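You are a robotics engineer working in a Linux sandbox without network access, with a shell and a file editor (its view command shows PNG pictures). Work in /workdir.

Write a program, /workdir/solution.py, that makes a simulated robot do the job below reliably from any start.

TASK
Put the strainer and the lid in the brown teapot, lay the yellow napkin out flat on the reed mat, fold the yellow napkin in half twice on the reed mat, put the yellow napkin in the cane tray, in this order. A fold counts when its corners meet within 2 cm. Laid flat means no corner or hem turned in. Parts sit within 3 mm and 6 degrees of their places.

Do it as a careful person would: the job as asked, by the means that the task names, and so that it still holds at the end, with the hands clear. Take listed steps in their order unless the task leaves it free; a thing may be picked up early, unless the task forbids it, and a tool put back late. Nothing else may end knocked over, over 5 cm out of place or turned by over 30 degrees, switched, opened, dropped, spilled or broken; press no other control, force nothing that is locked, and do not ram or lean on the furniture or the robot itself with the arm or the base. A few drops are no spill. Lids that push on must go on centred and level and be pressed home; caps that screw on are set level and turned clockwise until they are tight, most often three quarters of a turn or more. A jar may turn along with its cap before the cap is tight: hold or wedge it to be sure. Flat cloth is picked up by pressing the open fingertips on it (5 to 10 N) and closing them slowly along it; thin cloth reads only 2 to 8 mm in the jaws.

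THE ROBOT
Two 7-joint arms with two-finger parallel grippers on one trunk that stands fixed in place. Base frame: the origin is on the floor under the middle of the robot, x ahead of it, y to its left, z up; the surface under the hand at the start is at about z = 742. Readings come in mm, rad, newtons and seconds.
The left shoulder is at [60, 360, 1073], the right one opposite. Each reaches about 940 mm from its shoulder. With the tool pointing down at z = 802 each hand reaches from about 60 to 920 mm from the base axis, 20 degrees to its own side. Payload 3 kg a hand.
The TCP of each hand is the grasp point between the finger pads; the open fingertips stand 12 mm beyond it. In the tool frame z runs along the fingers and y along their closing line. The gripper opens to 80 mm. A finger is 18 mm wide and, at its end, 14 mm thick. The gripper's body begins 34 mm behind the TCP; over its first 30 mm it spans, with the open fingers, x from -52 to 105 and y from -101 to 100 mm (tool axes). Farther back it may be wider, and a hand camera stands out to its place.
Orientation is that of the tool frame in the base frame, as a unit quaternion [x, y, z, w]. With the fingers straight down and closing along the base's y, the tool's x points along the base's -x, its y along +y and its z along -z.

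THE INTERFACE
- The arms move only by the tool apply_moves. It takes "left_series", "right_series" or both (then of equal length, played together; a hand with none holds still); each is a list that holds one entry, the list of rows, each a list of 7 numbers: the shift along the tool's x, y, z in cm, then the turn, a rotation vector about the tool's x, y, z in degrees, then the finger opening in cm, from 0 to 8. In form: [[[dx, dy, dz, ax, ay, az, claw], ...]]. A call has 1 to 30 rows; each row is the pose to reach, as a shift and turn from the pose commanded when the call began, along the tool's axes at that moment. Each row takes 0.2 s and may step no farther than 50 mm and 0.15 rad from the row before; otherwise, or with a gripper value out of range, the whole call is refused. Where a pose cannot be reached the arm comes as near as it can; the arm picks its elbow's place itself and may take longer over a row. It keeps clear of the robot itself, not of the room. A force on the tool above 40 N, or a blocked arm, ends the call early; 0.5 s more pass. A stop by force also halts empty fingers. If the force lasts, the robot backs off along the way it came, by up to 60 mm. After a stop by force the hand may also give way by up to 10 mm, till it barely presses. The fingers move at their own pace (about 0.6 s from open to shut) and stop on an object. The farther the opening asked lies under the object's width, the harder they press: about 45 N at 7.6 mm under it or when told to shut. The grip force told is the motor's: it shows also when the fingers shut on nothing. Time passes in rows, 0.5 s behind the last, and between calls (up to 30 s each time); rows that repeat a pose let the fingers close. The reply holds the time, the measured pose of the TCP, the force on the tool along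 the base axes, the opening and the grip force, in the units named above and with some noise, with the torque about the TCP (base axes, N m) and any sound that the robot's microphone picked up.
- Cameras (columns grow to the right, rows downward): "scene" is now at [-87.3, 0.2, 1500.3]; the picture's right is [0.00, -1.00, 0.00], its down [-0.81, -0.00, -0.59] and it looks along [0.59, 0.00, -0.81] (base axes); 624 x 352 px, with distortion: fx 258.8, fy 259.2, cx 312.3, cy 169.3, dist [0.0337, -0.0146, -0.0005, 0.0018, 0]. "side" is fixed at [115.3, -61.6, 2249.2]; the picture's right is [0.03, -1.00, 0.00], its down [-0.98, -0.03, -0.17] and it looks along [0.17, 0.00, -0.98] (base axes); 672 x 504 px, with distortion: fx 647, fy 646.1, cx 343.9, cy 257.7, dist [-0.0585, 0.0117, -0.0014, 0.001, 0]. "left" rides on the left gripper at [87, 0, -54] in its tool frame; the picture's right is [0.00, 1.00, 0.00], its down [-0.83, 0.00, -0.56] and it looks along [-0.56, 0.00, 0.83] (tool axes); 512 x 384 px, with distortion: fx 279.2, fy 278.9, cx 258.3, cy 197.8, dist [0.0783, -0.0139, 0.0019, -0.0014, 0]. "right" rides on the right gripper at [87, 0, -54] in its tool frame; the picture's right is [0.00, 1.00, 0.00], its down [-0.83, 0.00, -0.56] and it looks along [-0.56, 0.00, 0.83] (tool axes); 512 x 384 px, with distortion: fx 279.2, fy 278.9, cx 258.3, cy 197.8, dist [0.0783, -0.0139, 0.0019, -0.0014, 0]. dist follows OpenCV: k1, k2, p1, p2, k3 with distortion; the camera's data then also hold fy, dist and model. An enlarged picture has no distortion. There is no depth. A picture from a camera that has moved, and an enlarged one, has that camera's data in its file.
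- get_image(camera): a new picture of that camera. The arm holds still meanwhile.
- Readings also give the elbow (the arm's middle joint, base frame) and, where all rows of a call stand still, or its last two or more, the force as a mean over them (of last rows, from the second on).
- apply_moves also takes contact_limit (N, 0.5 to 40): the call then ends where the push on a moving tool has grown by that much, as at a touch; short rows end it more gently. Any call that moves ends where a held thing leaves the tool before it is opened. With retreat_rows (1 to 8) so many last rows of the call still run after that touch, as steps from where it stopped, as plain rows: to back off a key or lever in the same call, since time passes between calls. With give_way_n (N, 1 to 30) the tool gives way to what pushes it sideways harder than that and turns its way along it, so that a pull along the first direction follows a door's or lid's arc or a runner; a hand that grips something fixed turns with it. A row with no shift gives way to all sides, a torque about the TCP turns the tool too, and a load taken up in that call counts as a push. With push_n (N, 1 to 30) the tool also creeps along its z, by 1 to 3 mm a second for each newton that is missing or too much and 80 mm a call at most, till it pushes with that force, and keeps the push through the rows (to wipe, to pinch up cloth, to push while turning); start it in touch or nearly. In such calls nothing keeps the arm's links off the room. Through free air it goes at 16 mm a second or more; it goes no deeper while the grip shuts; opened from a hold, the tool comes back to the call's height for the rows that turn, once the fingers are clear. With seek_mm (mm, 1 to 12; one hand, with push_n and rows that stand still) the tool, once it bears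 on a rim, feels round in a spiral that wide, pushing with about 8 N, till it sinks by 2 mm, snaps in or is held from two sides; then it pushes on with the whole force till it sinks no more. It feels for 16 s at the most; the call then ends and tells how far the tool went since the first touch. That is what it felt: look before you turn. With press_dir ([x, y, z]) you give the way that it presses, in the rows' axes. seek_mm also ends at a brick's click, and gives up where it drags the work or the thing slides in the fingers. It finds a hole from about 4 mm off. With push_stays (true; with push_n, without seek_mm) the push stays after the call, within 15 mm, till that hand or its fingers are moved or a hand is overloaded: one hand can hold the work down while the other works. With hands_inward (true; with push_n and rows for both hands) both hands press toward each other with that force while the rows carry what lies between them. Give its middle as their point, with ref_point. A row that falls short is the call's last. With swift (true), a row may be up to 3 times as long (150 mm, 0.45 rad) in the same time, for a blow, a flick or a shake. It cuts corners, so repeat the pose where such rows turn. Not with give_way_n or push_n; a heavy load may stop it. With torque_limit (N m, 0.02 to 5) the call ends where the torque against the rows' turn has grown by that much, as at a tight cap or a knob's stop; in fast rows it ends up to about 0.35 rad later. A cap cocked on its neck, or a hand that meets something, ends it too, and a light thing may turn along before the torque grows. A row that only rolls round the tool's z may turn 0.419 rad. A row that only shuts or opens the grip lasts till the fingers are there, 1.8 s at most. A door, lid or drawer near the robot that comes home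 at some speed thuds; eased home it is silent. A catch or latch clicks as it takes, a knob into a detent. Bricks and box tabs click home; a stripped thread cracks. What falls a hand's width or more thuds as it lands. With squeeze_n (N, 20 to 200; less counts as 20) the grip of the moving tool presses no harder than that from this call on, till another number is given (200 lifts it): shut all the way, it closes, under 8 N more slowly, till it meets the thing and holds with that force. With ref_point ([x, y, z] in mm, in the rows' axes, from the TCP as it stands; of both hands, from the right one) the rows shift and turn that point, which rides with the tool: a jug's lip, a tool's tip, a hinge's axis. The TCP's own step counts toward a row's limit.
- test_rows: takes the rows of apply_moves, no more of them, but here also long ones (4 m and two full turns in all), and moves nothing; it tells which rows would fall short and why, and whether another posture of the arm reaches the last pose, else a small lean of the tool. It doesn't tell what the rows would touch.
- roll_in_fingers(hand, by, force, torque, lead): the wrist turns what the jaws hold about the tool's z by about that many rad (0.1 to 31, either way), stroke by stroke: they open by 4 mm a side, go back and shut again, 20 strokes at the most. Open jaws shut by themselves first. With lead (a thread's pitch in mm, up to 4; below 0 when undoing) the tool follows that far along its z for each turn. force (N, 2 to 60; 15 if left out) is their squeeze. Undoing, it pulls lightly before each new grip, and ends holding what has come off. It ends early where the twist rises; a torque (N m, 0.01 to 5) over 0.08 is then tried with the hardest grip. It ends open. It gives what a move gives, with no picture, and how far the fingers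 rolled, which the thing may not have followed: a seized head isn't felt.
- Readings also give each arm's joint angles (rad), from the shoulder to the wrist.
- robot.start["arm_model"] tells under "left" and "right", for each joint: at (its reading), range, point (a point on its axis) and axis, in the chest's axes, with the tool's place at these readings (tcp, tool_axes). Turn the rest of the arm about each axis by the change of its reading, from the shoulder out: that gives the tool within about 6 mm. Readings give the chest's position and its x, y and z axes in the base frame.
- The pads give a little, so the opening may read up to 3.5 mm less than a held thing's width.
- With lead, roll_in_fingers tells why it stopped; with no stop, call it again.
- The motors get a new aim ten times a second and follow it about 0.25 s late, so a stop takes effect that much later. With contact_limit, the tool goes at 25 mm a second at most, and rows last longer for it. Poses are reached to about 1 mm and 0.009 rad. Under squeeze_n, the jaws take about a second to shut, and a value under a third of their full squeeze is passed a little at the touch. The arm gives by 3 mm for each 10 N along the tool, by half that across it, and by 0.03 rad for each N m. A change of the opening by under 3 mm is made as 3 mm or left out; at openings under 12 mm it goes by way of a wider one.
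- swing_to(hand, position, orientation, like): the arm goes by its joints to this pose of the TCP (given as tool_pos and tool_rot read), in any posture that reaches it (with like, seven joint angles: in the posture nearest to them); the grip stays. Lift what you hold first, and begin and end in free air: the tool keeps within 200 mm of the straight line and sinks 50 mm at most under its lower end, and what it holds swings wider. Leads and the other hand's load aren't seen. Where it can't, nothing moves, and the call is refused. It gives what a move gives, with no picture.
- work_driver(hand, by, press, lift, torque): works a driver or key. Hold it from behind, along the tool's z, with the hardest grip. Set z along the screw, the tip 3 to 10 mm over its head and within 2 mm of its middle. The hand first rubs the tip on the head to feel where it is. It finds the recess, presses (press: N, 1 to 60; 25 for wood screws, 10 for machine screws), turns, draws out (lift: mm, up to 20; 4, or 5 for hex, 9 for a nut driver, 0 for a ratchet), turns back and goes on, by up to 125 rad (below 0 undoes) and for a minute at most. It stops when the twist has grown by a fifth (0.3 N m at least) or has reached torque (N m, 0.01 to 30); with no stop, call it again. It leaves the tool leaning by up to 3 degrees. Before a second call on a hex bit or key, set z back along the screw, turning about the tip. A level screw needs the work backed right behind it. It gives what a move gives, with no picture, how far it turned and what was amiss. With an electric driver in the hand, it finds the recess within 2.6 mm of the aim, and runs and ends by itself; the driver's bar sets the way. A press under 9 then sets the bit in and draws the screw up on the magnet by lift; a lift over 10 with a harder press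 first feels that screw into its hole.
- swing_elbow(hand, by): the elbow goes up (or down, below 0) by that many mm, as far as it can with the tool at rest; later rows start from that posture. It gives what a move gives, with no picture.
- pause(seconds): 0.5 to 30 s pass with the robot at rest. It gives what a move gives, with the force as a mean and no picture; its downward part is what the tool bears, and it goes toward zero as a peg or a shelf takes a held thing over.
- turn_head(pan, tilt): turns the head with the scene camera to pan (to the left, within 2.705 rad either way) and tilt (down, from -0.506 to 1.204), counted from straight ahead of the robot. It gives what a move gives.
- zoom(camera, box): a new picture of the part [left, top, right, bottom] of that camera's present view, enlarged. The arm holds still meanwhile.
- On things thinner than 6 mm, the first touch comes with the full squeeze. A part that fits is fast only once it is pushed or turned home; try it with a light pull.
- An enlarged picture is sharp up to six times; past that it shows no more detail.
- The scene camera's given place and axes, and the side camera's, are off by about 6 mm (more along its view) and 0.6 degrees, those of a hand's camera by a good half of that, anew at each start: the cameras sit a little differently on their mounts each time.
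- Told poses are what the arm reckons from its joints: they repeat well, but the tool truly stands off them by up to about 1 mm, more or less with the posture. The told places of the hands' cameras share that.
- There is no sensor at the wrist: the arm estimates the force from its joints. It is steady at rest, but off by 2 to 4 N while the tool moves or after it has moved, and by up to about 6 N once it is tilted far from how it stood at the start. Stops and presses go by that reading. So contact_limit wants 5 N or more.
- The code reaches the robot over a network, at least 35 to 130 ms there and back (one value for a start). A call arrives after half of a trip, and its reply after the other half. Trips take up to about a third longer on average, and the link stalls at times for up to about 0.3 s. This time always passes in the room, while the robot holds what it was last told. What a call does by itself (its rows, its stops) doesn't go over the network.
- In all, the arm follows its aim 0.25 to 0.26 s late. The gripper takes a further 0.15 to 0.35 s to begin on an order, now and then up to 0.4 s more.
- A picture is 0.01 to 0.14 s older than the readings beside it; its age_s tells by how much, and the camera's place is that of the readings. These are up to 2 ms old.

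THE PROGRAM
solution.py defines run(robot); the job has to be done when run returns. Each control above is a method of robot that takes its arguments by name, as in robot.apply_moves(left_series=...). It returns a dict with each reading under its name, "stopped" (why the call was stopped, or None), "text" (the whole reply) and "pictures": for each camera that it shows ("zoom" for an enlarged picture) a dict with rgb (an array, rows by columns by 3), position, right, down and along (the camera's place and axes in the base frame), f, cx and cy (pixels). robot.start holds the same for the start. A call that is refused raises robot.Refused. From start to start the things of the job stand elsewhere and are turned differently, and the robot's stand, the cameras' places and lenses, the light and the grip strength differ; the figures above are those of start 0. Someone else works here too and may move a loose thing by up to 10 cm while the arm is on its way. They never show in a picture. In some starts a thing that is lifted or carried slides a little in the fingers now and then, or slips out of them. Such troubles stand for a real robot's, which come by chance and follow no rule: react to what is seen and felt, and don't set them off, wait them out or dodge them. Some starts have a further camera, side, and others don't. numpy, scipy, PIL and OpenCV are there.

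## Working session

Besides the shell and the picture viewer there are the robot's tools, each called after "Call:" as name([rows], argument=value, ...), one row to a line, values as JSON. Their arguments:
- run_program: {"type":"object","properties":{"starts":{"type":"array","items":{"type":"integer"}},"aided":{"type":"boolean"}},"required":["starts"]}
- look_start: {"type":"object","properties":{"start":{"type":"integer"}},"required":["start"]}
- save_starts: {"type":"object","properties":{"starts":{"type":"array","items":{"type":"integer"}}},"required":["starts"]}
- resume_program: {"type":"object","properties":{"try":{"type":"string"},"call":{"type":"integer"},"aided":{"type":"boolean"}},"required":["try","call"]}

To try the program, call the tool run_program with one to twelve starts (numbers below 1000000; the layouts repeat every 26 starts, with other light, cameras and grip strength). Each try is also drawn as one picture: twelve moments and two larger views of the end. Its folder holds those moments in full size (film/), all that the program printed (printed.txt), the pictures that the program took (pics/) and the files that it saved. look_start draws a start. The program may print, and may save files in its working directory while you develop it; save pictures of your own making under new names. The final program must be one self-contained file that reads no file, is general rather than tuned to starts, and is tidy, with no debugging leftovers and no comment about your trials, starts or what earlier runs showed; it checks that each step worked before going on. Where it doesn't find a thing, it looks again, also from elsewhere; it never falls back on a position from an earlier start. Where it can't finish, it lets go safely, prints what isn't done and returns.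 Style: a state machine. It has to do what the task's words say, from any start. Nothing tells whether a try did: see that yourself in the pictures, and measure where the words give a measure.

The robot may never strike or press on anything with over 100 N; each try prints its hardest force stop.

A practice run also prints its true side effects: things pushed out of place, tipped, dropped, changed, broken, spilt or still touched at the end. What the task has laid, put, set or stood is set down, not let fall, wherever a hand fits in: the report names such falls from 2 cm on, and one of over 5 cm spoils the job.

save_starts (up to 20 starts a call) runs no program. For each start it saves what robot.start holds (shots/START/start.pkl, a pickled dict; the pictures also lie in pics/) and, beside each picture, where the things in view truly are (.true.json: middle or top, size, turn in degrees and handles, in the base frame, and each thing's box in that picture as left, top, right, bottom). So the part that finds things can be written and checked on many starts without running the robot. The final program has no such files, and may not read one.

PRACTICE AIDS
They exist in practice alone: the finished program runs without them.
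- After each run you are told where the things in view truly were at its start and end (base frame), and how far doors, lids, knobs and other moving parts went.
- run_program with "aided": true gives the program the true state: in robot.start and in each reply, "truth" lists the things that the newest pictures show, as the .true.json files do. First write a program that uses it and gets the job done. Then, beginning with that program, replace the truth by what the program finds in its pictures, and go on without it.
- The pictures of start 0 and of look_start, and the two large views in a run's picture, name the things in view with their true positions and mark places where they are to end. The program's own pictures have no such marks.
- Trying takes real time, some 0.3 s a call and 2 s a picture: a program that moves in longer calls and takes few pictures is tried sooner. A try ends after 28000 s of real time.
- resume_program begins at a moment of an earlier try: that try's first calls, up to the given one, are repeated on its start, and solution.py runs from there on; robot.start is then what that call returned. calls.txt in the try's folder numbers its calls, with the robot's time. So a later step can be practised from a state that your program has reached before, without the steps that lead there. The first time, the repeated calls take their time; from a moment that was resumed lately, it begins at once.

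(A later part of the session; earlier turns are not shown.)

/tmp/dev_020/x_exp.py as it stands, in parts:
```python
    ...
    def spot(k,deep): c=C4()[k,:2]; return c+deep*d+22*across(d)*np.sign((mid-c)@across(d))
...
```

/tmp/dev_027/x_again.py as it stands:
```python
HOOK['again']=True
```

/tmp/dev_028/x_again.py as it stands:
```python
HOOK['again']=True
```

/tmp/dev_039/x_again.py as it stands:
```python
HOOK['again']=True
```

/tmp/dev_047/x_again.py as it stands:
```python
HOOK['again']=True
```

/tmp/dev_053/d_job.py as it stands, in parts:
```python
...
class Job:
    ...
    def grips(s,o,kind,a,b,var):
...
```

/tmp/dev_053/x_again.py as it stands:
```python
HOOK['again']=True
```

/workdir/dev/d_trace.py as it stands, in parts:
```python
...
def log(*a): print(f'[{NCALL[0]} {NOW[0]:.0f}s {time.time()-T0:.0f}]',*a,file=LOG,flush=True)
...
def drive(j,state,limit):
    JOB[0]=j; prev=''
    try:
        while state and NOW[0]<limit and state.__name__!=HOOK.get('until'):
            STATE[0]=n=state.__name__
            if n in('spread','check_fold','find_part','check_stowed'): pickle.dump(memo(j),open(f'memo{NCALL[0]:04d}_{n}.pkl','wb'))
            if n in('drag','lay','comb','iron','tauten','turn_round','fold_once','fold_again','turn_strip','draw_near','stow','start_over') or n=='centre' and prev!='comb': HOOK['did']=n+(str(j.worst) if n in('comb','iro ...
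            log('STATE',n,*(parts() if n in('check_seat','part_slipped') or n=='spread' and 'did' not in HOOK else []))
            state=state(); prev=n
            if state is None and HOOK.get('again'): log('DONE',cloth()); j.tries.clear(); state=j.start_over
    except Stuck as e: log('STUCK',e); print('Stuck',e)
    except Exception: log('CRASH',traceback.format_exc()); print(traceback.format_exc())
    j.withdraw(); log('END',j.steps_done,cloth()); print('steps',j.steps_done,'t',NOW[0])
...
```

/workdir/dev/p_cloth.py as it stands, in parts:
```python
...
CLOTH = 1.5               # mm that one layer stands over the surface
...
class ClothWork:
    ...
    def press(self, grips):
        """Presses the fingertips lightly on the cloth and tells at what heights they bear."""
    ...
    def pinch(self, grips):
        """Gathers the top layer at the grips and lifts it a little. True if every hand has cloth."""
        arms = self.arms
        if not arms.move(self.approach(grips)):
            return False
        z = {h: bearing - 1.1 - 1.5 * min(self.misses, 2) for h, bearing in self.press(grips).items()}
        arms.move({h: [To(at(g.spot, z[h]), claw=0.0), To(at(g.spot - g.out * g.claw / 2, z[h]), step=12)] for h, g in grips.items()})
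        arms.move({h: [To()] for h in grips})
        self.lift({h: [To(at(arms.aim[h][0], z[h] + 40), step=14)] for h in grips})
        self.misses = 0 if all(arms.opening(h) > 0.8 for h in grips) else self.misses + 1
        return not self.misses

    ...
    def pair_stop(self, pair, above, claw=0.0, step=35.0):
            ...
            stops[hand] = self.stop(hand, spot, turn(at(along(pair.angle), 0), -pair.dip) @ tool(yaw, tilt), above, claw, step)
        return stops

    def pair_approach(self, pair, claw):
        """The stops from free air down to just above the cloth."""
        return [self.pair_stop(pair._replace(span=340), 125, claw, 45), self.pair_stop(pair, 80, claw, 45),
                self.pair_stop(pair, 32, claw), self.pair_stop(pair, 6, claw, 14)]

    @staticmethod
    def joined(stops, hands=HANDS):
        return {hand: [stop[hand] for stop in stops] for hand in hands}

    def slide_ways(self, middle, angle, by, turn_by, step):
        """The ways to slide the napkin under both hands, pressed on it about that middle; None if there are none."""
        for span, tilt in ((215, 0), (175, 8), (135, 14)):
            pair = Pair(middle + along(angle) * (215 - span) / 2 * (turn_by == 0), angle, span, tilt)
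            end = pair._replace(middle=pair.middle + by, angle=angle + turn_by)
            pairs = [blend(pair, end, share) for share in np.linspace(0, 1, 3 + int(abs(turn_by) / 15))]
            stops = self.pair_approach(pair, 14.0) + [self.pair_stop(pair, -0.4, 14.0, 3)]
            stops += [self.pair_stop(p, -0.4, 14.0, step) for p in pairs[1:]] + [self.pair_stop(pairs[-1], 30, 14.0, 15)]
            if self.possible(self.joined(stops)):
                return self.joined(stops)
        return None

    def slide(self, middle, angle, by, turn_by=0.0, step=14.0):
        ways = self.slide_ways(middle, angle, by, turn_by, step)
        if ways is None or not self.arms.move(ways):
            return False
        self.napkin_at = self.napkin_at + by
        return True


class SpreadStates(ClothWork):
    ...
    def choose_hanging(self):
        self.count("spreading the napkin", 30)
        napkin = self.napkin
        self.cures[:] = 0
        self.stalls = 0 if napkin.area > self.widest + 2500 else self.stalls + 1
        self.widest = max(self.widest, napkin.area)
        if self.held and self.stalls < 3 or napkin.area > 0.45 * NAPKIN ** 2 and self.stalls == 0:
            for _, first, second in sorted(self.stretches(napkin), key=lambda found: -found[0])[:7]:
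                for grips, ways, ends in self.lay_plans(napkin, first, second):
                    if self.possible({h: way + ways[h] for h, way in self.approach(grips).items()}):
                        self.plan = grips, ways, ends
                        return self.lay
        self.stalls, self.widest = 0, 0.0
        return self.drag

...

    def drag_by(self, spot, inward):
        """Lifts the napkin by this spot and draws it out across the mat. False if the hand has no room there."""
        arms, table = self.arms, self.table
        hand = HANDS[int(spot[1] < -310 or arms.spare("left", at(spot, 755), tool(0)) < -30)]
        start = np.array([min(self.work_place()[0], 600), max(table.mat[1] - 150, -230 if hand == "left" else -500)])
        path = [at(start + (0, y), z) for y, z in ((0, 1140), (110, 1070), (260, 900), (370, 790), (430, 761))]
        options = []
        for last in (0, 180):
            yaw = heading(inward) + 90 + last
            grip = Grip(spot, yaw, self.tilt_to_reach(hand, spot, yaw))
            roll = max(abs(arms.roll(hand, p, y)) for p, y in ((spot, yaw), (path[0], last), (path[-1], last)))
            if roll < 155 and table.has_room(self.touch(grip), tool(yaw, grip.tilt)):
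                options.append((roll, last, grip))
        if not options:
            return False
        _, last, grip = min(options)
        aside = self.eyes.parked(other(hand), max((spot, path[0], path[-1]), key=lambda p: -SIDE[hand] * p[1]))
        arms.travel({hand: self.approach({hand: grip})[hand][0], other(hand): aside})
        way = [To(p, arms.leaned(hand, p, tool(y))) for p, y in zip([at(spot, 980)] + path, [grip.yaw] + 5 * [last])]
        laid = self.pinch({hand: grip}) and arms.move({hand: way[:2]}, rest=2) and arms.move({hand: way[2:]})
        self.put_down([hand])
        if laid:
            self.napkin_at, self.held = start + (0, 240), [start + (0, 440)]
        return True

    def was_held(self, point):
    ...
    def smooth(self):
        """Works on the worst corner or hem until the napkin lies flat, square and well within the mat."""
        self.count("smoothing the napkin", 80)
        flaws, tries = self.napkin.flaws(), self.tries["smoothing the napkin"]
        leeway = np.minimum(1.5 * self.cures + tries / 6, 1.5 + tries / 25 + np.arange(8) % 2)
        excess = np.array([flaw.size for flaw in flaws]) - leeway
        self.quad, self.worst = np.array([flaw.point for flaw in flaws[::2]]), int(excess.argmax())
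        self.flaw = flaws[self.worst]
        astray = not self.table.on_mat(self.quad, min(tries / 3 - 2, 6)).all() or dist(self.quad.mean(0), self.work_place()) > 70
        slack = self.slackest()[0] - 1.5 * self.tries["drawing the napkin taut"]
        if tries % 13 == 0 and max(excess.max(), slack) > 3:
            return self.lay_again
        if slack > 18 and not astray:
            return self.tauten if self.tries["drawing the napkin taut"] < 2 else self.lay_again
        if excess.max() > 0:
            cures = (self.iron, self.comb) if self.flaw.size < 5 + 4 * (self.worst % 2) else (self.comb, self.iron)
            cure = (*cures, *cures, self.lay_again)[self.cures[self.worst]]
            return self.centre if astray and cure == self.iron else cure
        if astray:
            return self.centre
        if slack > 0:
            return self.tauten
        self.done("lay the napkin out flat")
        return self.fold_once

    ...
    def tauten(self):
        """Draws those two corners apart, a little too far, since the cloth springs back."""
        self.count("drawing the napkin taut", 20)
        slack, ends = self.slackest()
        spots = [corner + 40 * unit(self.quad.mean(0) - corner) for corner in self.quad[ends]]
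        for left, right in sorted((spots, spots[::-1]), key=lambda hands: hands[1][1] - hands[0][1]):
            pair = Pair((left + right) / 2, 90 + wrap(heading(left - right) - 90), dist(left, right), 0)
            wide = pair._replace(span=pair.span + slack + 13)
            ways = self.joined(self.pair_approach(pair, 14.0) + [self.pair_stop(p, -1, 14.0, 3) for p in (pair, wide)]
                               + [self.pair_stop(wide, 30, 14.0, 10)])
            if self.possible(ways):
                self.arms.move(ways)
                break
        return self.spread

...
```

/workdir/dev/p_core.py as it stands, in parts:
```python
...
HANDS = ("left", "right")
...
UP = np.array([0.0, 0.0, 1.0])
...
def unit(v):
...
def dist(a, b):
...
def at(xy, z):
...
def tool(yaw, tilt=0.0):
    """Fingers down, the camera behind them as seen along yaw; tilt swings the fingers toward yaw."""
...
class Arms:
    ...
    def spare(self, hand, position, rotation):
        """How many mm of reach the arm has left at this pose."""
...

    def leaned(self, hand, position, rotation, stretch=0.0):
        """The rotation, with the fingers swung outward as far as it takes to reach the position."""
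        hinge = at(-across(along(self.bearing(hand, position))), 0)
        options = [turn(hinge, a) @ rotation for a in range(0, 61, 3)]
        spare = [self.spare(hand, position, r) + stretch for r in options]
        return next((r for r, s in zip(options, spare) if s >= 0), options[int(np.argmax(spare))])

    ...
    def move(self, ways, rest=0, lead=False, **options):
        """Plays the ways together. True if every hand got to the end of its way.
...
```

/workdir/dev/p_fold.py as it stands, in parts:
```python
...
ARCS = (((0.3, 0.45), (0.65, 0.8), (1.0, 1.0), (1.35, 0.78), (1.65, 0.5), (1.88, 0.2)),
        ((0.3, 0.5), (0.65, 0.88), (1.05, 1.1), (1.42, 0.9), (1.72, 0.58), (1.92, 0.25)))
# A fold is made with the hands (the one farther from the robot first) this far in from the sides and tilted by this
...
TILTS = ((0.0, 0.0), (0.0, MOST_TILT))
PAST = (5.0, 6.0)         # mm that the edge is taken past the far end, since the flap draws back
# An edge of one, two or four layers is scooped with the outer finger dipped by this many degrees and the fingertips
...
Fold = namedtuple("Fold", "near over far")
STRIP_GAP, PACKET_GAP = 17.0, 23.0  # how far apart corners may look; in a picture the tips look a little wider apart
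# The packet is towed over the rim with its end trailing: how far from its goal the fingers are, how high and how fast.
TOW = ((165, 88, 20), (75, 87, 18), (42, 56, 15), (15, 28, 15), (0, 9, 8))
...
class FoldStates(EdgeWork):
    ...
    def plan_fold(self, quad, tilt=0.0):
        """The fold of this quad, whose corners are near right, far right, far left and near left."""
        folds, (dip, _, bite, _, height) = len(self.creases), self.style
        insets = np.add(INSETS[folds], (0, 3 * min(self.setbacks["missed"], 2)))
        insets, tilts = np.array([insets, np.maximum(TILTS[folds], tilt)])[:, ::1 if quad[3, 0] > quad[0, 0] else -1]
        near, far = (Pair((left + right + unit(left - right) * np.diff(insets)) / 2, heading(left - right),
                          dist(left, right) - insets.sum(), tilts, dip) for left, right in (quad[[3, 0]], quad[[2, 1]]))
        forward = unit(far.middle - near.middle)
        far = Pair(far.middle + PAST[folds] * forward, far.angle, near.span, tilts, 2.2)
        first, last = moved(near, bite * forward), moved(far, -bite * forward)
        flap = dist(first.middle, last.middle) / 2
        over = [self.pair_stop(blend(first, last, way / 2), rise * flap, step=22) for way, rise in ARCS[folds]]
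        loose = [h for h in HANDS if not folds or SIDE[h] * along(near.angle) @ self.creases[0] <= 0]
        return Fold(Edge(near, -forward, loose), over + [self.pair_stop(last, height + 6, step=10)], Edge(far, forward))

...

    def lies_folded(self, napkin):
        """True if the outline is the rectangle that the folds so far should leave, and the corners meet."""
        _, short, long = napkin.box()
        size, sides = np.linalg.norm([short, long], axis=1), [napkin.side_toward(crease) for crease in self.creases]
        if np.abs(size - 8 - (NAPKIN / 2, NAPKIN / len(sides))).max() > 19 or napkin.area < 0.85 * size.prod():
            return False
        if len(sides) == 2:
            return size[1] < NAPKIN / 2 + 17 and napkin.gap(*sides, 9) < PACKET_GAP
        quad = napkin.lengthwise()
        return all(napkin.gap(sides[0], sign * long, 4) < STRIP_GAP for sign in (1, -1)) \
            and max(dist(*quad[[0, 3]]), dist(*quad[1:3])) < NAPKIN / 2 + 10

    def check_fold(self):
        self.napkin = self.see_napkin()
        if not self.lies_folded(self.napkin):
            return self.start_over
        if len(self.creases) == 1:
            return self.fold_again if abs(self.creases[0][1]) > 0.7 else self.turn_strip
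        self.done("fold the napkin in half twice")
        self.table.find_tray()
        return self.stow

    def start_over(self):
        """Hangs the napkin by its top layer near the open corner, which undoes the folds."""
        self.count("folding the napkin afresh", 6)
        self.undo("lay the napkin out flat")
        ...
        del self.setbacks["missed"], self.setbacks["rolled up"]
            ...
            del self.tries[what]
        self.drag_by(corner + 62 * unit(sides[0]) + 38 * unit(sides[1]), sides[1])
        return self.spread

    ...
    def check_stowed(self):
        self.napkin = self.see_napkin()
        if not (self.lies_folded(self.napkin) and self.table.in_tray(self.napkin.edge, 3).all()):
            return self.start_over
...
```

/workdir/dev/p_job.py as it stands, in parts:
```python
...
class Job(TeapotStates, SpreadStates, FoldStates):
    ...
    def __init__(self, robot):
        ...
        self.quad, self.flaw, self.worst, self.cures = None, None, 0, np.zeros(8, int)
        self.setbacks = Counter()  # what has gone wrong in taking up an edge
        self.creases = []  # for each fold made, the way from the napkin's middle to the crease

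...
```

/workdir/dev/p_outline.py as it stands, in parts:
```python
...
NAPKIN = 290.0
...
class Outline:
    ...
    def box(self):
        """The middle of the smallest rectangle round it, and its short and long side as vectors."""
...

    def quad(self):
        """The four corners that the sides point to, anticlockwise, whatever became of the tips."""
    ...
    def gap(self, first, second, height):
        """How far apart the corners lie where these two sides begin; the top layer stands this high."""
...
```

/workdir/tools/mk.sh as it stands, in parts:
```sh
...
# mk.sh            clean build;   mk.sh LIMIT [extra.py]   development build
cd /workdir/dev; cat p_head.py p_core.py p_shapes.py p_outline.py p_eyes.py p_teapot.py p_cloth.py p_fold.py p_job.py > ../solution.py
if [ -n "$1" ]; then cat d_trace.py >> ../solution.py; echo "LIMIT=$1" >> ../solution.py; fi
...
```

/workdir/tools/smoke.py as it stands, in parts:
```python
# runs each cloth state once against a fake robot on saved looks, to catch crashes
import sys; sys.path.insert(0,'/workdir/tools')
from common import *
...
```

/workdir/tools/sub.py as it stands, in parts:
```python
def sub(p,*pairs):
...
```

```bash
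cd /workdir; cat > /tmp/ed.py <<'E'
import sys; sys.path.insert(0,'/workdir/tools')
from sub import *
sub('p_core',('''    def leaned(self, hand''','''    def softness(self, hand, position):
        """How many times more the arm gives under a push here than it does nearer to the robot."""
        return float(np.clip((dist(position[:2], self.shoulder[hand][:2]) / 560) ** 2, 1, 2.2))

    def leaned(self, hand'''))
sub('p_outline',('''    def quad(self):''','''    def fill(self):
        """The share of its box that it covers."""
        return self.area / np.linalg.norm(self.box()[1:], axis=1).prod()

    def quad(self):'''))
sub('p_cloth',
('''        z = {h: bearing - 1.1 - 1.5 * min(self.misses, 2) for h, bearing in self.press(grips).items()}
''','''        z = {h: bearing - 1.1 * arms.softness(h, grips[h].spot) - 1.5 * min(self.misses, 2) for h, bearing in self.press(grips).items()}
'''),
('''    @staticmethod
    def joined(''','''    def pressing(self, pair, depth, step):
        """The stop with both hands pressed this deep into the cloth, and deeper where an arm is soft."""
        return {hand: stop._replace(position=stop.position - depth * self.arms.softness(hand, stop.position) * UP)
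                for hand, stop in self.pair_stop(pair, CLOTH, 14.0, step).items()}

    @staticmethod
    def joined('''),
('''        for span, tilt in ((215, 0), (175, 8), (135, 14)):
''','''        depth = 1.9 + 0.8 * min(self.setbacks["slid over"], 3)
        for span, tilt in ((215, 0), (175, 8), (135, 14)):
'''),
('''[self.pair_stop(pair, -0.4, 14.0, 3)]
            stops += [self.pair_stop(p, -0.4, 14.0, step) for p in pairs[1:]]''','''[self.pressing(pair, depth, 3)]
            stops += [self.pressing(p, depth, step) for p in pairs[1:]]'''),
('''        ways = self.slide_ways(middle, angle, by, turn_by, step)
        if ways is None or not self.arms.move(ways):
            return False
        self.napkin_at = self.napkin_at + by
''','''        """Shifts and turns the napkin; if the same slide has just been made in vain, the hands press harder from now on."""
        order = np.r_[middle, by, 2 * turn_by]
        self.setbacks["slid over"] += dist(order, self.last_slide) < 0.4 * np.linalg.norm(order[2:])
        ways = self.slide_ways(middle, angle, by, turn_by, step)
        if ways is None or not self.arms.move(ways):
            return False
        self.napkin_at, self.last_slide = self.napkin_at + by, order
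'''),
('''[self.pair_stop(p, -1, 14.0, 3) for p in (pair, wide)]''','''[self.pressing(p, 2.5, 3) for p in (pair, wide)]'''),
('''        if self.held and self.stalls < 3 or napkin.area > 0.45 * NAPKIN ** 2 and self.stalls == 0:
''','''        if self.held and napkin.area < 0.56 * NAPKIN ** 2 and napkin.fill() > 0.87 - 0.03 * self.stalls:
            return self.peel
        if self.held and self.stalls < 3 or napkin.area > 0.45 * NAPKIN ** 2 and self.stalls == 0:
'''),
('''    def drag_by(self, spot, inward):
        """Lifts the napkin by this spot and draws it out across the mat. False if the hand has no room there."""
        arms, table = self.arms, self.table
        hand = HANDS[int(spot[1] < -310 or arms.spare("left", at(spot, 755), tool(0)) < -30)]
''','''    def peel(self):
        """Layers that lie squarely on each other come along together when they are taken near their edges."""
        self.stalls, self.widest = 0, 0.0
        middle, *sides = self.napkin.box()
        for corner in sorted(self.napkin.corners, key=lambda c: 0.03 * self.was_held(c.tip) - c.checked + self.chance.normal(0, 0.01)):
            if self.drag_by_top(corner.tip, *(side * np.sign(side @ (middle - corner.tip)) for side in sides)):
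                return self.spread
        return self.drag

    def drag_by_top(self, corner, first, second):
        """Hangs the napkin by its top layer, well inside the corner from which these sides lead."""
        return self.drag_by(corner + 62 * unit(first) + 38 * unit(second), second)

    def drag_by(self, spot, inward):
        """Lifts the napkin by this spot and draws it out across the mat. False if the hand has no room there."""
        arms, table = self.arms, self.table
        left, right = (arms.spare(h, at(spot, 755), tool(0)) for h in HANDS)
        hand = HANDS[int(spot[1] < -310 or left < min(right, 10))]
'''),
('''            cures = (self.iron, self.comb) if self.flaw.size < 5 + 4 * (self.worst % 2) else (self.comb, self.iron)
            cure = (*cures, *cures, self.lay_again)[self.cures[self.worst]]
''','''            cures = (self.iron, self.comb) if self.flaw.size < 5 + 4 * (self.worst % 2) else (self.comb, self.iron)
            cures *= 1 if self.flaw.size > 18 else 2
            cure = cures[self.cures[self.worst]] if self.cures[self.worst] < len(cures) else self.lay_again
'''))
sub('p_fold',
('''((0.3, 0.5), (0.65, 0.88), (1.05, 1.1), (1.42, 0.9), (1.72, 0.58), (1.92, 0.25)))''','''((0.3, 0.45), (0.65, 0.8), (1.0, 1.0), (1.4, 0.88), (1.72, 0.6), (1.92, 0.26)))'''),
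('PAST = (5.0, 6.0)','PAST = (5.0, 8.0)'),
('''STRIP_GAP, PACKET_GAP = 17.0, 23.0  # how far apart corners may look; in a picture the tips look a little wider apart
''','''# How far apart the corners may look after the first fold, after the second and in the tray.
STRIP_GAP, PACKET_GAP, STOWED_GAP = 17.0, 22.0, 19.0
'''),
('near.span, tilts, 2.2)','near.span, np.maximum(tilts, 4 * folds), 2.2)'),
('''    def lies_folded(self, napkin):
        """True if the outline is the rectangle that the folds so far should leave, and the corners meet."""
''','''    def lies_folded(self, gap):
        """True if the outline is the rectangle that the folds so far should leave, and the corners meet within gap."""
        napkin = self.napkin
'''),
('or napkin.area < 0.85 * size.prod():','or napkin.fill() < 0.85:'),
('return size[1] < NAPKIN / 2 + 17 and napkin.gap(*sides, 9) < PACKET_GAP','return size[1] < NAPKIN / 2 + 16 and napkin.gap(*sides, 9) < gap'),
('4) < STRIP_GAP for','4) < gap for'),
('''        if not self.lies_folded(self.napkin):
            return self.start_over
        if len(self.creases) == 1:
            return self.fold_again if abs(self.creases[0][1]) > 0.7 else self.turn_strip
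''','''        if len(self.creases) == 1:
            short = unit(self.napkin.box()[1])
            self.creases = [short * np.sign(short @ self.creases[0])]
            return self.start_over if not self.lies_folded(STRIP_GAP) else self.fold_again if abs(short[1]) > 0.7 else self.turn_strip
        if not self.lies_folded(PACKET_GAP):
            return self.start_over
'''),
('''        self.drag_by(corner + 62 * unit(sides[0]) + 38 * unit(sides[1]), sides[1])
''','''        self.drag_by_top(corner, *sides)
'''),
('self.lies_folded(self.napkin) and self.table','self.lies_folded(STOWED_GAP) and self.table'),
)
sub('p_job',('''        self.setbacks = Counter()  # what has gone wrong in taking up an edge
''','''        self.setbacks = Counter()  # what has gone wrong in sliding the napkin and in taking up an edge
        self.last_slide = np.zeros(5)
'''))
E
python3 /tmp/ed.py; sed -i "s/if n in('drag','lay',/if n in('drag','peel','lay',/" dev/d_trace.py; tools/mk.sh; cat tools/smoke.py tools/fake.py
```

```text
1731 ../solution.py
# runs each cloth state once against a fake robot on saved looks, to catch crashes
import sys; sys.path.insert(0,'/workdir/tools')
from common import *
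import os,time,traceback
from fake import Fake
ns={}; os.makedirs('/tmp/fk_start0',exist_ok=True); os.chdir('/tmp/fk_start0'); open('log.txt','w')
exec(compile(open('/workdir/solution.py').read(),'solution.py','exec'),ns); Plan,Outline=ns['Plan'],ns['Outline']
for f in sum((sorted(glob.glob(f'/workdir/runs/{a}*napkin.pkl')) for a in sys.argv[2:]),[]):
    d=ld(ns,f); st=int(re.findall(r'start(\d+)',f)[0])%26; j=ns['Job'](ns['Spy'](Fake(st,[f]))); ns['JOB'][0]=j; t=j.table
    t.mat,t.tray,t.pot,t.tray_yaw=d['mat'],d['tray'],d['pot'],d['tray_yaw']; t.find_tray=lambda:None
    j.napkin=o=t.napkin_in(d['v'],d['c'],280); j.see_napkin=lambda:o; j.napkin_at=o.middle; j.quad=o.lengthwise(); out=[]; ns['TRUTH'].update(d['truth']); Cn=np.array(d['truth']['yellow napkin']['own_corners'])[:,:2]; m,s_,l_=o.box(); U=ns['unit']
    cr=[] if o.area>6e4 else [U(x)*np.sign(x@(m-np.median(Cn,0))) for x in ([s_] if o.area>3.3e4 else sorted([s_,l_],key=lambda x:abs(U(x)[0])))]
    for n in sys.argv[1].split(','):
        j.creases=list(cr)
        try: r=getattr(j,n)(); out.append(f'{n}>{r and r.__name__}')
        except ns['Stuck'] as e: out.append(f'{n}:{e}')
    print(f[14:],d['truth']['yellow napkin']['lies_open'],*out)
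# a kinematic stand-in for the robot: catches coding slips before a real run
import sys,pickle,glob,json,os,numpy as np
from scipy.spatial.transform import Rotation
class Refused(Exception): pass
class Fake:
    Refused=Refused
    def __init__(s,start,looks):
        s.start=pickle.load(open(f'/workdir/shots/{start}/start.pkl','rb')); T={}
        for f in glob.glob(f'/workdir/shots/{start}/pics/*.true.json'):
            d=json.load(open(f))
            for t in (d if isinstance(d,list) else d.get('things',d)): T[t['name']]=t
        s.start['truth']=list(T.values()); s.r={k:v for k,v in s.start.items() if k!='pictures'}; s.looks=looks; s.k=0
    def out(s,**k): return {**s.r,'stopped':None,'text':'',**k}
    def apply_moves(s,left_series=None,right_series=None,**o):
        for h,ser in (('left',left_series),('right',right_series)):
            if not ser: continue
            rows=np.array(ser[0]); assert len(rows)<=30; prev=np.zeros(7)
            for r in rows:
                assert np.linalg.norm(r[:3]-prev[:3])<=5.0*(3 if o.get('swift') else 1),('step',r,prev); assert 0<=r[6]<=8
                assert (Rotation.from_rotvec(prev[3:6],degrees=True).inv()*Rotation.from_rotvec(r[3:6],degrees=True)).magnitude()<=0.15*(3 if o.get('swift') else 1),('turn',r,prev); prev=r
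            R=Rotation.from_quat(s.r[h+'_tool_rot']); s.r[h+'_tool_pos']=(np.array(s.r[h+'_tool_pos'])+R.apply(r[:3]*10)).tolist()
            s.r[h+'_tool_rot']=(R*Rotation.from_rotvec(r[3:6],degrees=True)).as_quat().tolist(); s.r[h+'_opening']=max(r[6]*10,2.0)
        s.r['t']=s.r['t']+0.2*len(rows)+0.6
        return s.out()
    def test_rows(s,**k): return {'text':'ok'}
    def swing_to(s,**k): return s.out()
    def pause(s,seconds): return s.out()
    def get_image(s,camera): return s.out(pictures=s.start['pictures'])
    def zoom(s,camera,box):
        if camera!='scene': s.k+=1
        v=pickle.load(open(s.looks[s.k%len(s.looks)],'rb'))['view']
        return s.out(pictures={'zoom':dict(rgb=v['rgb'],position=v['position'],right=v['axes'][0],down=v['axes'][1],along=v['axes'][2],f=v['focal'][0],cx=v['centre'][0],cy=v['centre'][1])})
if __name__=='__main__':
    st=int(sys.argv[1]); looks=sorted(glob.glob(sys.argv[2])); os.makedirs(f'/tmp/fake_start{st}',exist_ok=True); os.chdir(f'/tmp/fake_start{st}'); open('log.txt','w')
    ns={}; exec(compile(open('/workdir/solution.py').read(),'solution.py','exec'),ns); ns['run'](Fake(st,looks))
```

```bash
cd /workdir; cat > tools/fills.py <<'E'
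import sys,glob,re,numpy as np
rows=[];first=[]
for run in sys.argv[1].split(','):
  for f in sorted(glob.glob(f'/workdir/runs/{run}*/log.txt')):
    prev=None; rec=False
    for l in open(f):
        m=re.search(r'NAPKIN after (\S*) area (\d+) box \[(.*?)\].*open (\S+)',l)
        if not m: continue
        b=[float(x) for x in m[3].split()]; cur=(int(m[2]),round(int(m[2])*841/b[0]/b[1],2))
        if prev is None: first.append(cur[1])
        elif m[1]=='lay' and prev[0]<60 and cur!=prev: rows.append((prev[1],prev[0],cur[0],rec))
        rec|=m[1] in('fold_once',); prev=cur
print(np.sort(first))
R=np.array(rows,float)
for a,b in zip([0,.6,.66,.72,.76,.8,.83,.86,.89],[.6,.66,.72,.76,.8,.83,.86,.89,1]):
    m=(R[:,0]>=a)&(R[:,0]<b); print(a,b,m.sum(),'gain',(R[m,2]-R[m,1]).mean().round(1),'>10:',np.mean(R[m,2]-R[m,1]>10).round(2),[(int(x),int(y)) for x,y in R[m,1:3]] if a>=.8 else '')
E
python3 tools/fills.py 076,077,078,079,080,081,082
```

```text
[0.51 0.55 0.55 0.55 0.55 0.55 0.56 0.56 0.56 0.57 0.57 0.57 0.57 0.58
 0.58 0.58 0.58 0.59 0.59 0.59 0.59 0.6  0.6  0.6  0.6  0.6  0.61 0.62
 0.62 0.63 0.65 0.66 0.67 0.67 0.7  0.7  0.72 0.97]
0 0.6 8 gain 17.5 >10: 0.62 
0.6 0.66 28 gain 20.8 >10: 0.68 
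0.66 0.72 41 gain 16.5 >10: 0.54 
0.72 0.76 29 gain 14.8 >10: 0.48 
0.76 0.8 16 gain 14.3 >10: 0.56 
0.8 0.83 8 gain 17.6 >10: 0.38 [(49, 47), (50, 89), (43, 48), (40, 41), (43, 96), (59, 97), (32, 36), (38, 41)]
0.83 0.86 8 gain 18.2 >10: 0.5 [(51, 47), (36, 39), (27, 46), (46, 80), (53, 47), (49, 100), (41, 37), (42, 95)]
0.86 0.89 11 gain 10.7 >10: 0.27 [(47, 93), (48, 48), (48, 47), (44, 49), (42, 95), (50, 53), (47, 42), (23, 35), (37, 40), (40, 43), (43, 42)]
0.89 1 20 gain 1.4 >10: 0.05 [(50, 51), (49, 49), (49, 49), (49, 50), (50, 48), (47, 49), (51, 55), (43, 46), (46, 48), (48, 47), (32, 46), (47, 48), (48, 50), (50, 48), (48, 49), (49, 50), (50, 53), (51, 50), (50, 49), (42, 43)]
```

```bash
cd /workdir; cat > /tmp/ed.py <<'E'
import sys; sys.path.insert(0,'/workdir/tools')
from sub import *
sub('p_cloth',('if self.held and napkin.area < 0.56','if napkin.area < 0.56'),('0.87 - 0.03 * self.stalls','0.865 - 0.03 * self.stalls'))
E
python3 /tmp/ed.py; tools/mk.sh 960 x_again.py; python3 tools/smoke.py choose_hanging,peel,start_over,turn_strip,check_fold,fold_again '082_start221/v*_check_fold_' '082_start213/v*_check_fold_' 2>&1 | tail; python3 tools/smoke.py smooth,centre,tauten,comb,iron,turn_round,fold_once '082_start213/v01[0-9]*_spread_' 2>&1 | tail -5;  python3 tools/smoke.py stow,check_stowed,peel '082_start213/v*_check_stowed_' 2>&1 | tail -5
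```

```text
1847 ../solution.py
  File "solution.py", line 1584, in turn_strip
    for goal, place, plan in self.strip_places(middle):
                             ~~~~~~~~~~~~~~~~~^^^^^^^^
  File "solution.py", line 1576, in strip_places
    options += [(goal, place, self.plan_fold(place + corners)) for place in self.places_on_mat(corners.max(0))]
                              ~~~~~~~~~~~~~~^^^^^^^^^^^^^^^^^
  File "solution.py", line 1512, in plan_fold
    insets = np.add(INSETS[folds], (0, 3 * min(self.setbacks["missed"], 2)))
                    ~~~~~~^^^^^^^
IndexError: tuple index out of range
082_start213/v0129_spread_napkin.pkl 0.87 smooth>tauten centre>spread tauten>spread comb>centre iron>spread turn_round>spread fold_once>check_fold
082_start213/v0142_spread_napkin.pkl 0.95 smooth>comb centre>spread tauten>spread comb>centre iron>spread turn_round>spread fold_once>check_fold
082_start213/v0150_spread_napkin.pkl 0.97 smooth>tauten centre>spread tauten>spread comb>centre iron>spread turn_round>spread fold_once>check_fold
082_start213/v0155_spread_napkin.pkl 1.0 smooth>fold_once centre>spread tauten>spread comb>centre iron>spread turn_round>spread fold_once>check_fold
082_start213/v0165_spread_napkin.pkl 0.97 smooth>fold_once centre>spread tauten>spread comb>centre iron>spread turn_round>spread fold_once>check_fold
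082_start213/v0209_check_stowed_napkin.pkl 0.25 stow>check_stowed check_stowed>None peel>spread
```

```bash
cd /workdir; python3 tools/smoke.py choose_hanging,peel,start_over,check_fold '082_start221/v*_check_fold_' '082_start213/v*_check_fold_' 2>&1 | tail;  python3 tools/smoke.py turn_strip,fold_again '082_start221/v*_check_fold_' 2>&1 | tail -4
```

```text
082_start221/v0184_check_fold_napkin.pkl 0.5 choose_hanging>peel peel>spread start_over>spread check_fold>turn_strip
082_start221/v0191_check_fold_napkin.pkl 0.49 choose_hanging>peel peel>spread start_over>spread check_fold>turn_strip
082_start213/v0176_check_fold_napkin.pkl 0.49 choose_hanging>peel peel>spread start_over>spread check_fold>turn_strip
082_start213/v0183_check_fold_napkin.pkl 0.5 choose_hanging>peel peel>spread start_over>spread check_fold>fold_again
082_start213/v0195_check_fold_napkin.pkl 0.26 choose_hanging>peel peel>spread start_over>spread check_fold>stow
082_start221/v0184_check_fold_napkin.pkl 0.5 turn_strip>check_fold fold_again>turn_strip
082_start221/v0191_check_fold_napkin.pkl 0.49 turn_strip>check_fold fold_again>turn_strip
```

Call:
run_program(starts=[237,241,243,245,246,247,248,249,251,255,257,259], aided=true)

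```text
start 237: the program ran to its end; ended at 966 s after 423 calls; force stops 0; side effects: none; picture: runs/083_start237/film.png
truly, at the start (base frame, mm): teapot strainer middle [745.0, 172.0, 768.0], turned 36.0 degrees; brown teapot lid middle [713.0, 301.0, 756.0], turned 14.0 degrees; yellow napkin middle [530.0, 237.0, 762.0], its own corners [[446.0, 222.0, 744.0], [519.0, 162.0, 741.0], [651.0, 236.0, 741.0], [490.0, 254.0, 777.0]], 23% lying open; reed mat top [615.0, -120.0, 742.0], turned 0.0 degrees; tea tray top [597.0, -470.0, 745.0], turned -90.0 degrees; brown teapot middle [720.0, -470.0, 785.0], turned -90.0 degrees
truly, at the end (base frame, mm): teapot strainer middle [720.0, -474.0, 808.0], turned 36.0 degrees; brown teapot lid middle [721.0, -475.0, 846.0], turned 13.0 degrees; yellow napkin middle [650.0, -82.0, 747.0], its own corners [[717.0, 63.0, 746.0], [720.0, 62.0, 746.0], [723.0, -227.0, 745.0], [716.0, -223.0, 755.0]], 45% lying open; reed mat top [615.0, -120.0, 742.0], turned 0.0 degrees; tea tray top [597.0, -470.0, 745.0], turned -90.0 degrees; brown teapot middle [720.0, -472.0, 785.0], turned -88.0 degrees; cane tray middle [597.0, -470.0, 751.0], turned -90.0 degrees
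steps 3 t 966.0

start 241: the program ran to its end; ended at 973 s after 437 calls; force stops 1, the hardest at 40 N; side effects: none; picture: runs/083_start241/film.png
truly, at the start (base frame, mm): teapot strainer middle [672.0, 234.0, 768.0], turned -63.0 degrees; brown teapot lid middle [681.0, 424.0, 756.0], turned 13.0 degrees; yellow napkin middle [468.0, 339.0, 760.0], its own corners [[391.0, 335.0, 741.0], [465.0, 270.0, 741.0], [586.0, 335.0, 741.0], [418.0, 376.0, 759.0]], 22% lying open; reed mat top [565.0, -20.0, 742.0], turned 0.0 degrees; tea tray top [547.0, -370.0, 745.0], turned -90.0 degrees; cane tray middle [547.0, -370.0, 751.0], turned -90.0 degrees; brown teapot middle [670.0, -370.0, 785.0], turned -90.0 degrees
truly, at the end (base frame, mm): teapot strainer middle [668.0, -373.0, 808.0], turned -62.0 degrees; brown teapot lid middle [667.0, -374.0, 846.0], turned 12.0 degrees; yellow napkin middle [547.0, 6.0, 744.0], its own corners [[396.0, 144.0, 743.0], [680.0, 147.0, 743.0], [697.0, -130.0, 743.0], [406.0, -140.0, 748.0]], 97% lying open; reed mat top [565.0, -20.0, 742.0], turned 0.0 degrees; tea tray top [547.0, -370.0, 745.0], turned -90.0 degrees; brown teapot middle [670.0, -372.0, 785.0], turned -92.0 degrees; cane tray middle [547.0, -370.0, 751.0], turned -90.0 degrees
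steps 2 t 972.6

start 243: the program ran to its end; ended at 971 s after 441 calls; force stops 0; side effects: none; picture: runs/083_start243/film.png
truly, at the start (base frame, mm): teapot strainer middle [791.0, 246.0, 768.0], turned -126.0 degrees; brown teapot lid middle [676.0, 387.0, 756.0], turned 84.0 degrees; yellow napkin middle [511.0, 308.0, 761.0], its own corners [[429.0, 308.0, 741.0], [483.0, 249.0, 741.0], [607.0, 260.0, 757.0], [477.0, 340.0, 777.0]], 23% lying open; reed mat top [565.0, -70.0, 742.0], turned 0.0 degrees; tea tray top [547.0, -420.0, 745.0], turned -90.0 degrees; brown teapot middle [670.0, -420.0, 785.0], turned -90.0 degrees; cane tray middle [547.0, -420.0, 751.0], turned -90.0 degrees
truly, at the end (base frame, mm): teapot strainer middle [671.0, -423.0, 808.0], turned -125.0 degrees; brown teapot lid middle [671.0, -423.0, 846.0], turned 83.0 degrees; yellow napkin middle [556.0, -24.0, 744.0], its own corners [[412.0, 115.0, 746.0], [418.0, -170.0, 743.0], [705.0, -171.0, 743.0], [695.0, 121.0, 749.0]], 97% lying open; reed mat top [565.0, -70.0, 742.0], turned 0.0 degrees; tea tray top [547.0, -420.0, 745.0], turned -90.0 degrees; brown teapot middle [670.0, -420.0, 785.0], turned -90.0 degrees; cane tray middle [547.0, -420.0, 751.0], turned -90.0 degrees
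steps 2 t 970.7

start 245: the program ran to its end; ended at 969 s after 439 calls; force stops 0; side effects: none; picture: runs/083_start245/film.png
truly, at the start (base frame, mm): teapot strainer middle [730.0, 142.0, 768.0], turned -138.0 degrees; brown teapot lid middle [897.0, 165.0, 756.0], turned -134.0 degrees; yellow napkin middle [552.0, 264.0, 760.0], its own corners [[460.0, 298.0, 741.0], [471.0, 221.0, 741.0], [663.0, 229.0, 741.0], [519.0, 305.0, 763.0]], 23% lying open; reed mat top [615.0, -120.0, 742.0], turned 0.0 degrees; tea tray top [597.0, -470.0, 745.0], turned -90.0 degrees
truly, at the end (base frame, mm): teapot strainer middle [719.0, -473.0, 808.0], turned -137.0 degrees; brown teapot lid middle [719.0, -473.0, 846.0], turned -134.0 degrees; yellow napkin middle [573.0, -78.0, 744.0], its own corners [[713.0, -213.0, 743.0], [444.0, -202.0, 751.0], [427.0, 66.0, 743.0], [717.0, 66.0, 746.0]], 95% lying open; reed mat top [615.0, -120.0, 742.0], turned 0.0 degrees; tea tray top [597.0, -470.0, 745.0], turned -90.0 degrees; brown teapot middle [720.0, -470.0, 785.0], turned -90.0 degrees; cane tray middle [597.0, -470.0, 751.0], turned -90.0 degrees
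steps 2 t 968.6

start 246: the program ran to its end; ended at 974 s after 442 calls; force stops 0; side effects: none; picture: runs/083_start246/film.png
truly, at the start (base frame, mm): teapot strainer middle [683.0, 409.0, 768.0], turned 153.0 degrees; brown teapot lid middle [635.0, 519.0, 756.0], turned 27.0 degrees; yellow napkin middle [462.0, 452.0, 760.0], its own corners [[375.0, 452.0, 741.0], [428.0, 376.0, 741.0], [565.0, 411.0, 745.0], [427.0, 477.0, 774.0]], 20% lying open; reed mat top [565.0, 80.0, 742.0], turned 0.0 degrees; tea tray top [547.0, -270.0, 745.0], turned -90.0 degrees
truly, at the end (base frame, mm): teapot strainer middle [669.0, -273.0, 808.0], turned 153.0 degrees; brown teapot lid middle [668.0, -274.0, 846.0], turned 27.0 degrees; yellow napkin middle [560.0, 232.0, 754.0], its own corners [[516.0, 173.0, 767.0], [652.0, 103.0, 743.0], [542.0, 206.0, 742.0], [487.0, 384.0, 742.0]], 43% lying open; reed mat top [565.0, 80.0, 742.0], turned 0.0 degrees; tea tray top [547.0, -270.0, 745.0], turned -90.0 degrees; brown teapot middle [670.0, -270.0, 785.0], turned -90.0 degrees; cane tray middle [547.0, -270.0, 751.0], turned -90.0 degrees
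steps 2 t 973.6

start 247: the program ran to its end; ended at 965 s after 433 calls; force stops 0; side effects: none; picture: runs/083_start247/film.png
truly, at the start (base frame, mm): teapot strainer middle [784.0, 21.0, 768.0], turned 58.0 degrees; brown teapot lid middle [871.0, 86.0, 756.0], turned -89.0 degrees; yellow napkin middle [630.0, 91.0, 761.0], its own corners [[549.0, 79.0, 744.0], [629.0, 21.0, 741.0], [742.0, 91.0, 741.0], [584.0, 123.0, 755.0]], 21% lying open; reed mat top [665.0, -270.0, 742.0], turned 0.0 degrees; tea tray top [647.0, -620.0, 745.0], turned -90.0 degrees
truly, at the end (base frame, mm): teapot strainer middle [768.0, -622.0, 808.0], turned 57.0 degrees; brown teapot lid middle [767.0, -622.0, 846.0], turned -85.0 degrees; yellow napkin middle [624.0, -227.0, 744.0], its own corners [[773.0, -364.0, 750.0], [753.0, -80.0, 743.0], [477.0, -90.0, 756.0], [497.0, -368.0, 743.0]], 96% lying open; reed mat top [665.0, -270.0, 742.0], turned 0.0 degrees; tea tray top [647.0, -620.0, 745.0], turned -90.0 degrees; cane tray middle [647.0, -620.0, 751.0], turned -90.0 degrees; brown teapot middle [770.0, -620.0, 785.0], turned -90.0 degrees; small oil dish middle [712.0, 800.0, 751.0], turned -90.0 degrees
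steps 2 t 965.2

start 248: the program ran to its end; ended at 976 s after 462 calls; force stops 0; side effects: none; picture: runs/083_start248/film.png
truly, at the start (base frame, mm): teapot strainer middle [752.0, 294.0, 768.0], turned -12.0 degrees; brown teapot lid middle [891.0, 312.0, 756.0], turned -159.0 degrees; yellow napkin middle [546.0, 314.0, 760.0], its own corners [[459.0, 313.0, 741.0], [513.0, 248.0, 741.0], [636.0, 261.0, 748.0], [536.0, 359.0, 774.0]], 22% lying open; reed mat top [615.0, -20.0, 742.0], turned 0.0 degrees; tea tray top [597.0, -370.0, 745.0], turned -90.0 degrees; cane tray middle [597.0, -370.0, 751.0], turned -90.0 degrees; brown teapot middle [720.0, -370.0, 785.0], turned -90.0 degrees
truly, at the end (base frame, mm): teapot strainer middle [722.0, -373.0, 808.0], turned -12.0 degrees; brown teapot lid middle [721.0, -373.0, 846.0], turned -159.0 degrees; yellow napkin middle [569.0, 7.0, 744.0], its own corners [[425.0, -147.0, 744.0], [708.0, -124.0, 748.0], [709.0, 156.0, 747.0], [420.0, 145.0, 745.0]], 98% lying open; reed mat top [615.0, -20.0, 742.0], turned 0.0 degrees; tea tray top [597.0, -370.0, 745.0], turned -90.0 degrees; cane tray middle [597.0, -370.0, 751.0], turned -90.0 degrees; brown teapot middle [721.0, -370.0, 785.0], turned -90.0 degrees
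steps 2 t 975.7

start 249: the program ran to its end; ended at 968 s after 431 calls; force stops 1, the hardest at 40 N; side effects: none; picture: runs/083_start249/film.png
truly, at the start (base frame, mm): teapot strainer middle [894.0, 250.0, 768.0], turned -127.0 degrees; brown teapot lid middle [786.0, 396.0, 756.0], turned 27.0 degrees; yellow napkin middle [539.0, 369.0, 760.0], its own corners [[458.0, 358.0, 743.0], [535.0, 302.0, 741.0], [657.0, 359.0, 741.0], [482.0, 436.0, 783.0]], 23% lying open; reed mat top [615.0, 30.0, 742.0], turned 0.0 degrees; tea tray top [597.0, -320.0, 745.0], turned -90.0 degrees; cane tray middle [597.0, -320.0, 751.0], turned -90.0 degrees; brown teapot middle [720.0, -320.0, 785.0], turned -90.0 degrees
truly, at the end (base frame, mm): teapot strainer middle [719.0, -324.0, 808.0], turned -126.0 degrees; brown teapot lid middle [718.0, -325.0, 846.0], turned 27.0 degrees; yellow napkin middle [565.0, 147.0, 748.0], its own corners [[576.0, 337.0, 741.0], [555.0, 149.0, 743.0], [508.0, -36.0, 743.0], [612.0, 78.0, 759.0]], 50% lying open; reed mat top [615.0, 30.0, 742.0], turned 0.0 degrees; tea tray top [597.0, -320.0, 745.0], turned -90.0 degrees; brown teapot middle [720.0, -322.0, 785.0], turned -92.0 degrees; cane tray middle [597.0, -320.0, 751.0], turned -90.0 degrees
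steps 2 t 967.5

start 251: the program ran to its end; ended at 987 s after 432 calls; force stops 0; side effects: none; picture: runs/083_start251/film.png
truly, at the start (base frame, mm): teapot strainer middle [840.0, 156.0, 768.0], turned 125.0 degrees; brown teapot lid middle [722.0, 272.0, 756.0], turned -92.0 degrees; yellow napkin middle [511.0, 239.0, 760.0], its own corners [[427.0, 237.0, 746.0], [500.0, 171.0, 741.0], [630.0, 228.0, 743.0], [469.0, 287.0, 769.0]], 21% lying open; reed mat top [615.0, -120.0, 742.0], turned 0.0 degrees; tea tray top [597.0, -470.0, 745.0], turned -90.0 degrees
truly, at the end (base frame, mm): teapot strainer middle [720.0, -473.0, 808.0], turned 130.0 degrees; brown teapot lid middle [720.0, -474.0, 846.0], turned -94.0 degrees; yellow napkin middle [554.0, 111.0, 747.0], its own corners [[605.0, -40.0, 745.0], [547.0, 149.0, 741.0], [619.0, 247.0, 742.0], [594.0, -25.0, 759.0]], 43% lying open; reed mat top [615.0, -120.0, 742.0], turned 0.0 degrees; tea tray top [597.0, -470.0, 745.0], turned -90.0 degrees; brown teapot middle [719.0, -472.0, 785.0], turned -90.0 degrees; cane tray middle [597.0, -470.0, 751.0], turned -90.0 degrees
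steps 2 t 986.8

start 255: the program ran to its end; ended at 967 s after 415 calls; force stops 0; side effects: none; picture: runs/083_start255/film.png
truly, at the start (base frame, mm): teapot strainer middle [659.0, 201.0, 768.0], turned 101.0 degrees; brown teapot lid middle [637.0, 369.0, 756.0], turned 126.0 degrees; yellow napkin middle [389.0, 237.0, 756.0], its own corners [[298.0, 250.0, 741.0], [321.0, 169.0, 742.0], [470.0, 173.0, 741.0], [431.0, 331.0, 741.0]], 26% lying open; reed mat top [465.0, -70.0, 742.0], turned 0.0 degrees; tea tray top [447.0, -420.0, 745.0], turned -90.0 degrees; brown teapot middle [570.0, -420.0, 785.0], turned -90.0 degrees
truly, at the end (base frame, mm): teapot strainer middle [570.0, -423.0, 808.0], turned 101.0 degrees; brown teapot lid middle [570.0, -423.0, 846.0], turned 126.0 degrees; yellow napkin middle [513.0, -35.0, 744.0], its own corners [[369.0, -161.0, 745.0], [379.0, 107.0, 747.0], [657.0, 101.0, 743.0], [635.0, -159.0, 743.0]], 92% lying open; reed mat top [465.0, -70.0, 742.0], turned 0.0 degrees; tea tray top [447.0, -420.0, 745.0], turned -90.0 degrees; brown teapot middle [570.0, -420.0, 785.0], turned -90.0 degrees; cane tray middle [447.0, -420.0, 751.0], turned -90.0 degrees
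steps 2 t 966.5

start 257: the program ran to its end; ended at 965 s after 449 calls; force stops 0; side effects: none; picture: runs/083_start257/film.png
truly, at the start (base frame, mm): teapot strainer middle [726.0, 97.0, 768.0], turned 149.0 degrees; brown teapot lid middle [822.0, 150.0, 756.0], turned 92.0 degrees; yellow napkin middle [517.0, 185.0, 761.0], its own corners [[441.0, 194.0, 741.0], [501.0, 117.0, 741.0], [632.0, 175.0, 741.0], [493.0, 278.0, 756.0]], 22% lying open; reed mat top [565.0, -170.0, 742.0], turned 0.0 degrees; tea tray top [547.0, -520.0, 745.0], turned -90.0 degrees; brown teapot middle [670.0, -520.0, 785.0], turned -90.0 degrees; cane tray middle [547.0, -520.0, 751.0], turned -90.0 degrees
truly, at the end (base frame, mm): teapot strainer middle [670.0, -524.0, 808.0], turned 149.0 degrees; brown teapot lid middle [669.0, -523.0, 846.0], turned 92.0 degrees; yellow napkin middle [561.0, -114.0, 744.0], its own corners [[414.0, -261.0, 743.0], [698.0, -248.0, 748.0], [701.0, 34.0, 743.0], [429.0, 7.0, 743.0]], 94% lying open; reed mat top [565.0, -170.0, 742.0], turned 0.0 degrees; tea tray top [547.0, -520.0, 745.0], turned -90.0 degrees; brown teapot middle [670.0, -520.0, 785.0], turned -90.0 degrees; cane tray middle [547.0, -520.0, 751.0], turned -90.0 degrees
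steps 2 t 964.5

start 259: the program ran to its end; ended at 978 s after 489 calls; force stops 0; side effects: none; picture: runs/083_start259/film.png
truly, at the start (base frame, mm): teapot strainer middle [794.0, 28.0, 768.0], turned -100.0 degrees; brown teapot lid middle [895.0, 57.0, 756.0], turned 172.0 degrees; yellow napkin middle [602.0, 105.0, 759.0], its own corners [[505.0, 102.0, 741.0], [543.0, 33.0, 741.0], [682.0, 47.0, 742.0], [584.0, 124.0, 776.0]], 23% lying open; reed mat top [665.0, -270.0, 742.0], turned 0.0 degrees; tea tray top [647.0, -620.0, 745.0], turned -90.0 degrees
truly, at the end (base frame, mm): teapot strainer middle [770.0, -624.0, 808.0], turned -100.0 degrees; brown teapot lid middle [771.0, -625.0, 846.0], turned 172.0 degrees; yellow napkin middle [698.0, -227.0, 745.0], its own corners [[770.0, -370.0, 745.0], [762.0, -86.0, 753.0], [762.0, -82.0, 756.0], [765.0, -363.0, 747.0]], 49% lying open; reed mat top [665.0, -270.0, 742.0], turned 0.0 degrees; tea tray top [647.0, -620.0, 745.0], turned -90.0 degrees; cane tray middle [647.0, -620.0, 751.0], turned -90.0 degrees; brown teapot middle [770.0, -621.0, 785.0], turned -90.0 degrees; small oil dish middle [712.0, 800.0, 751.0], turned -90.0 degrees
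steps 3 t 977.7
```

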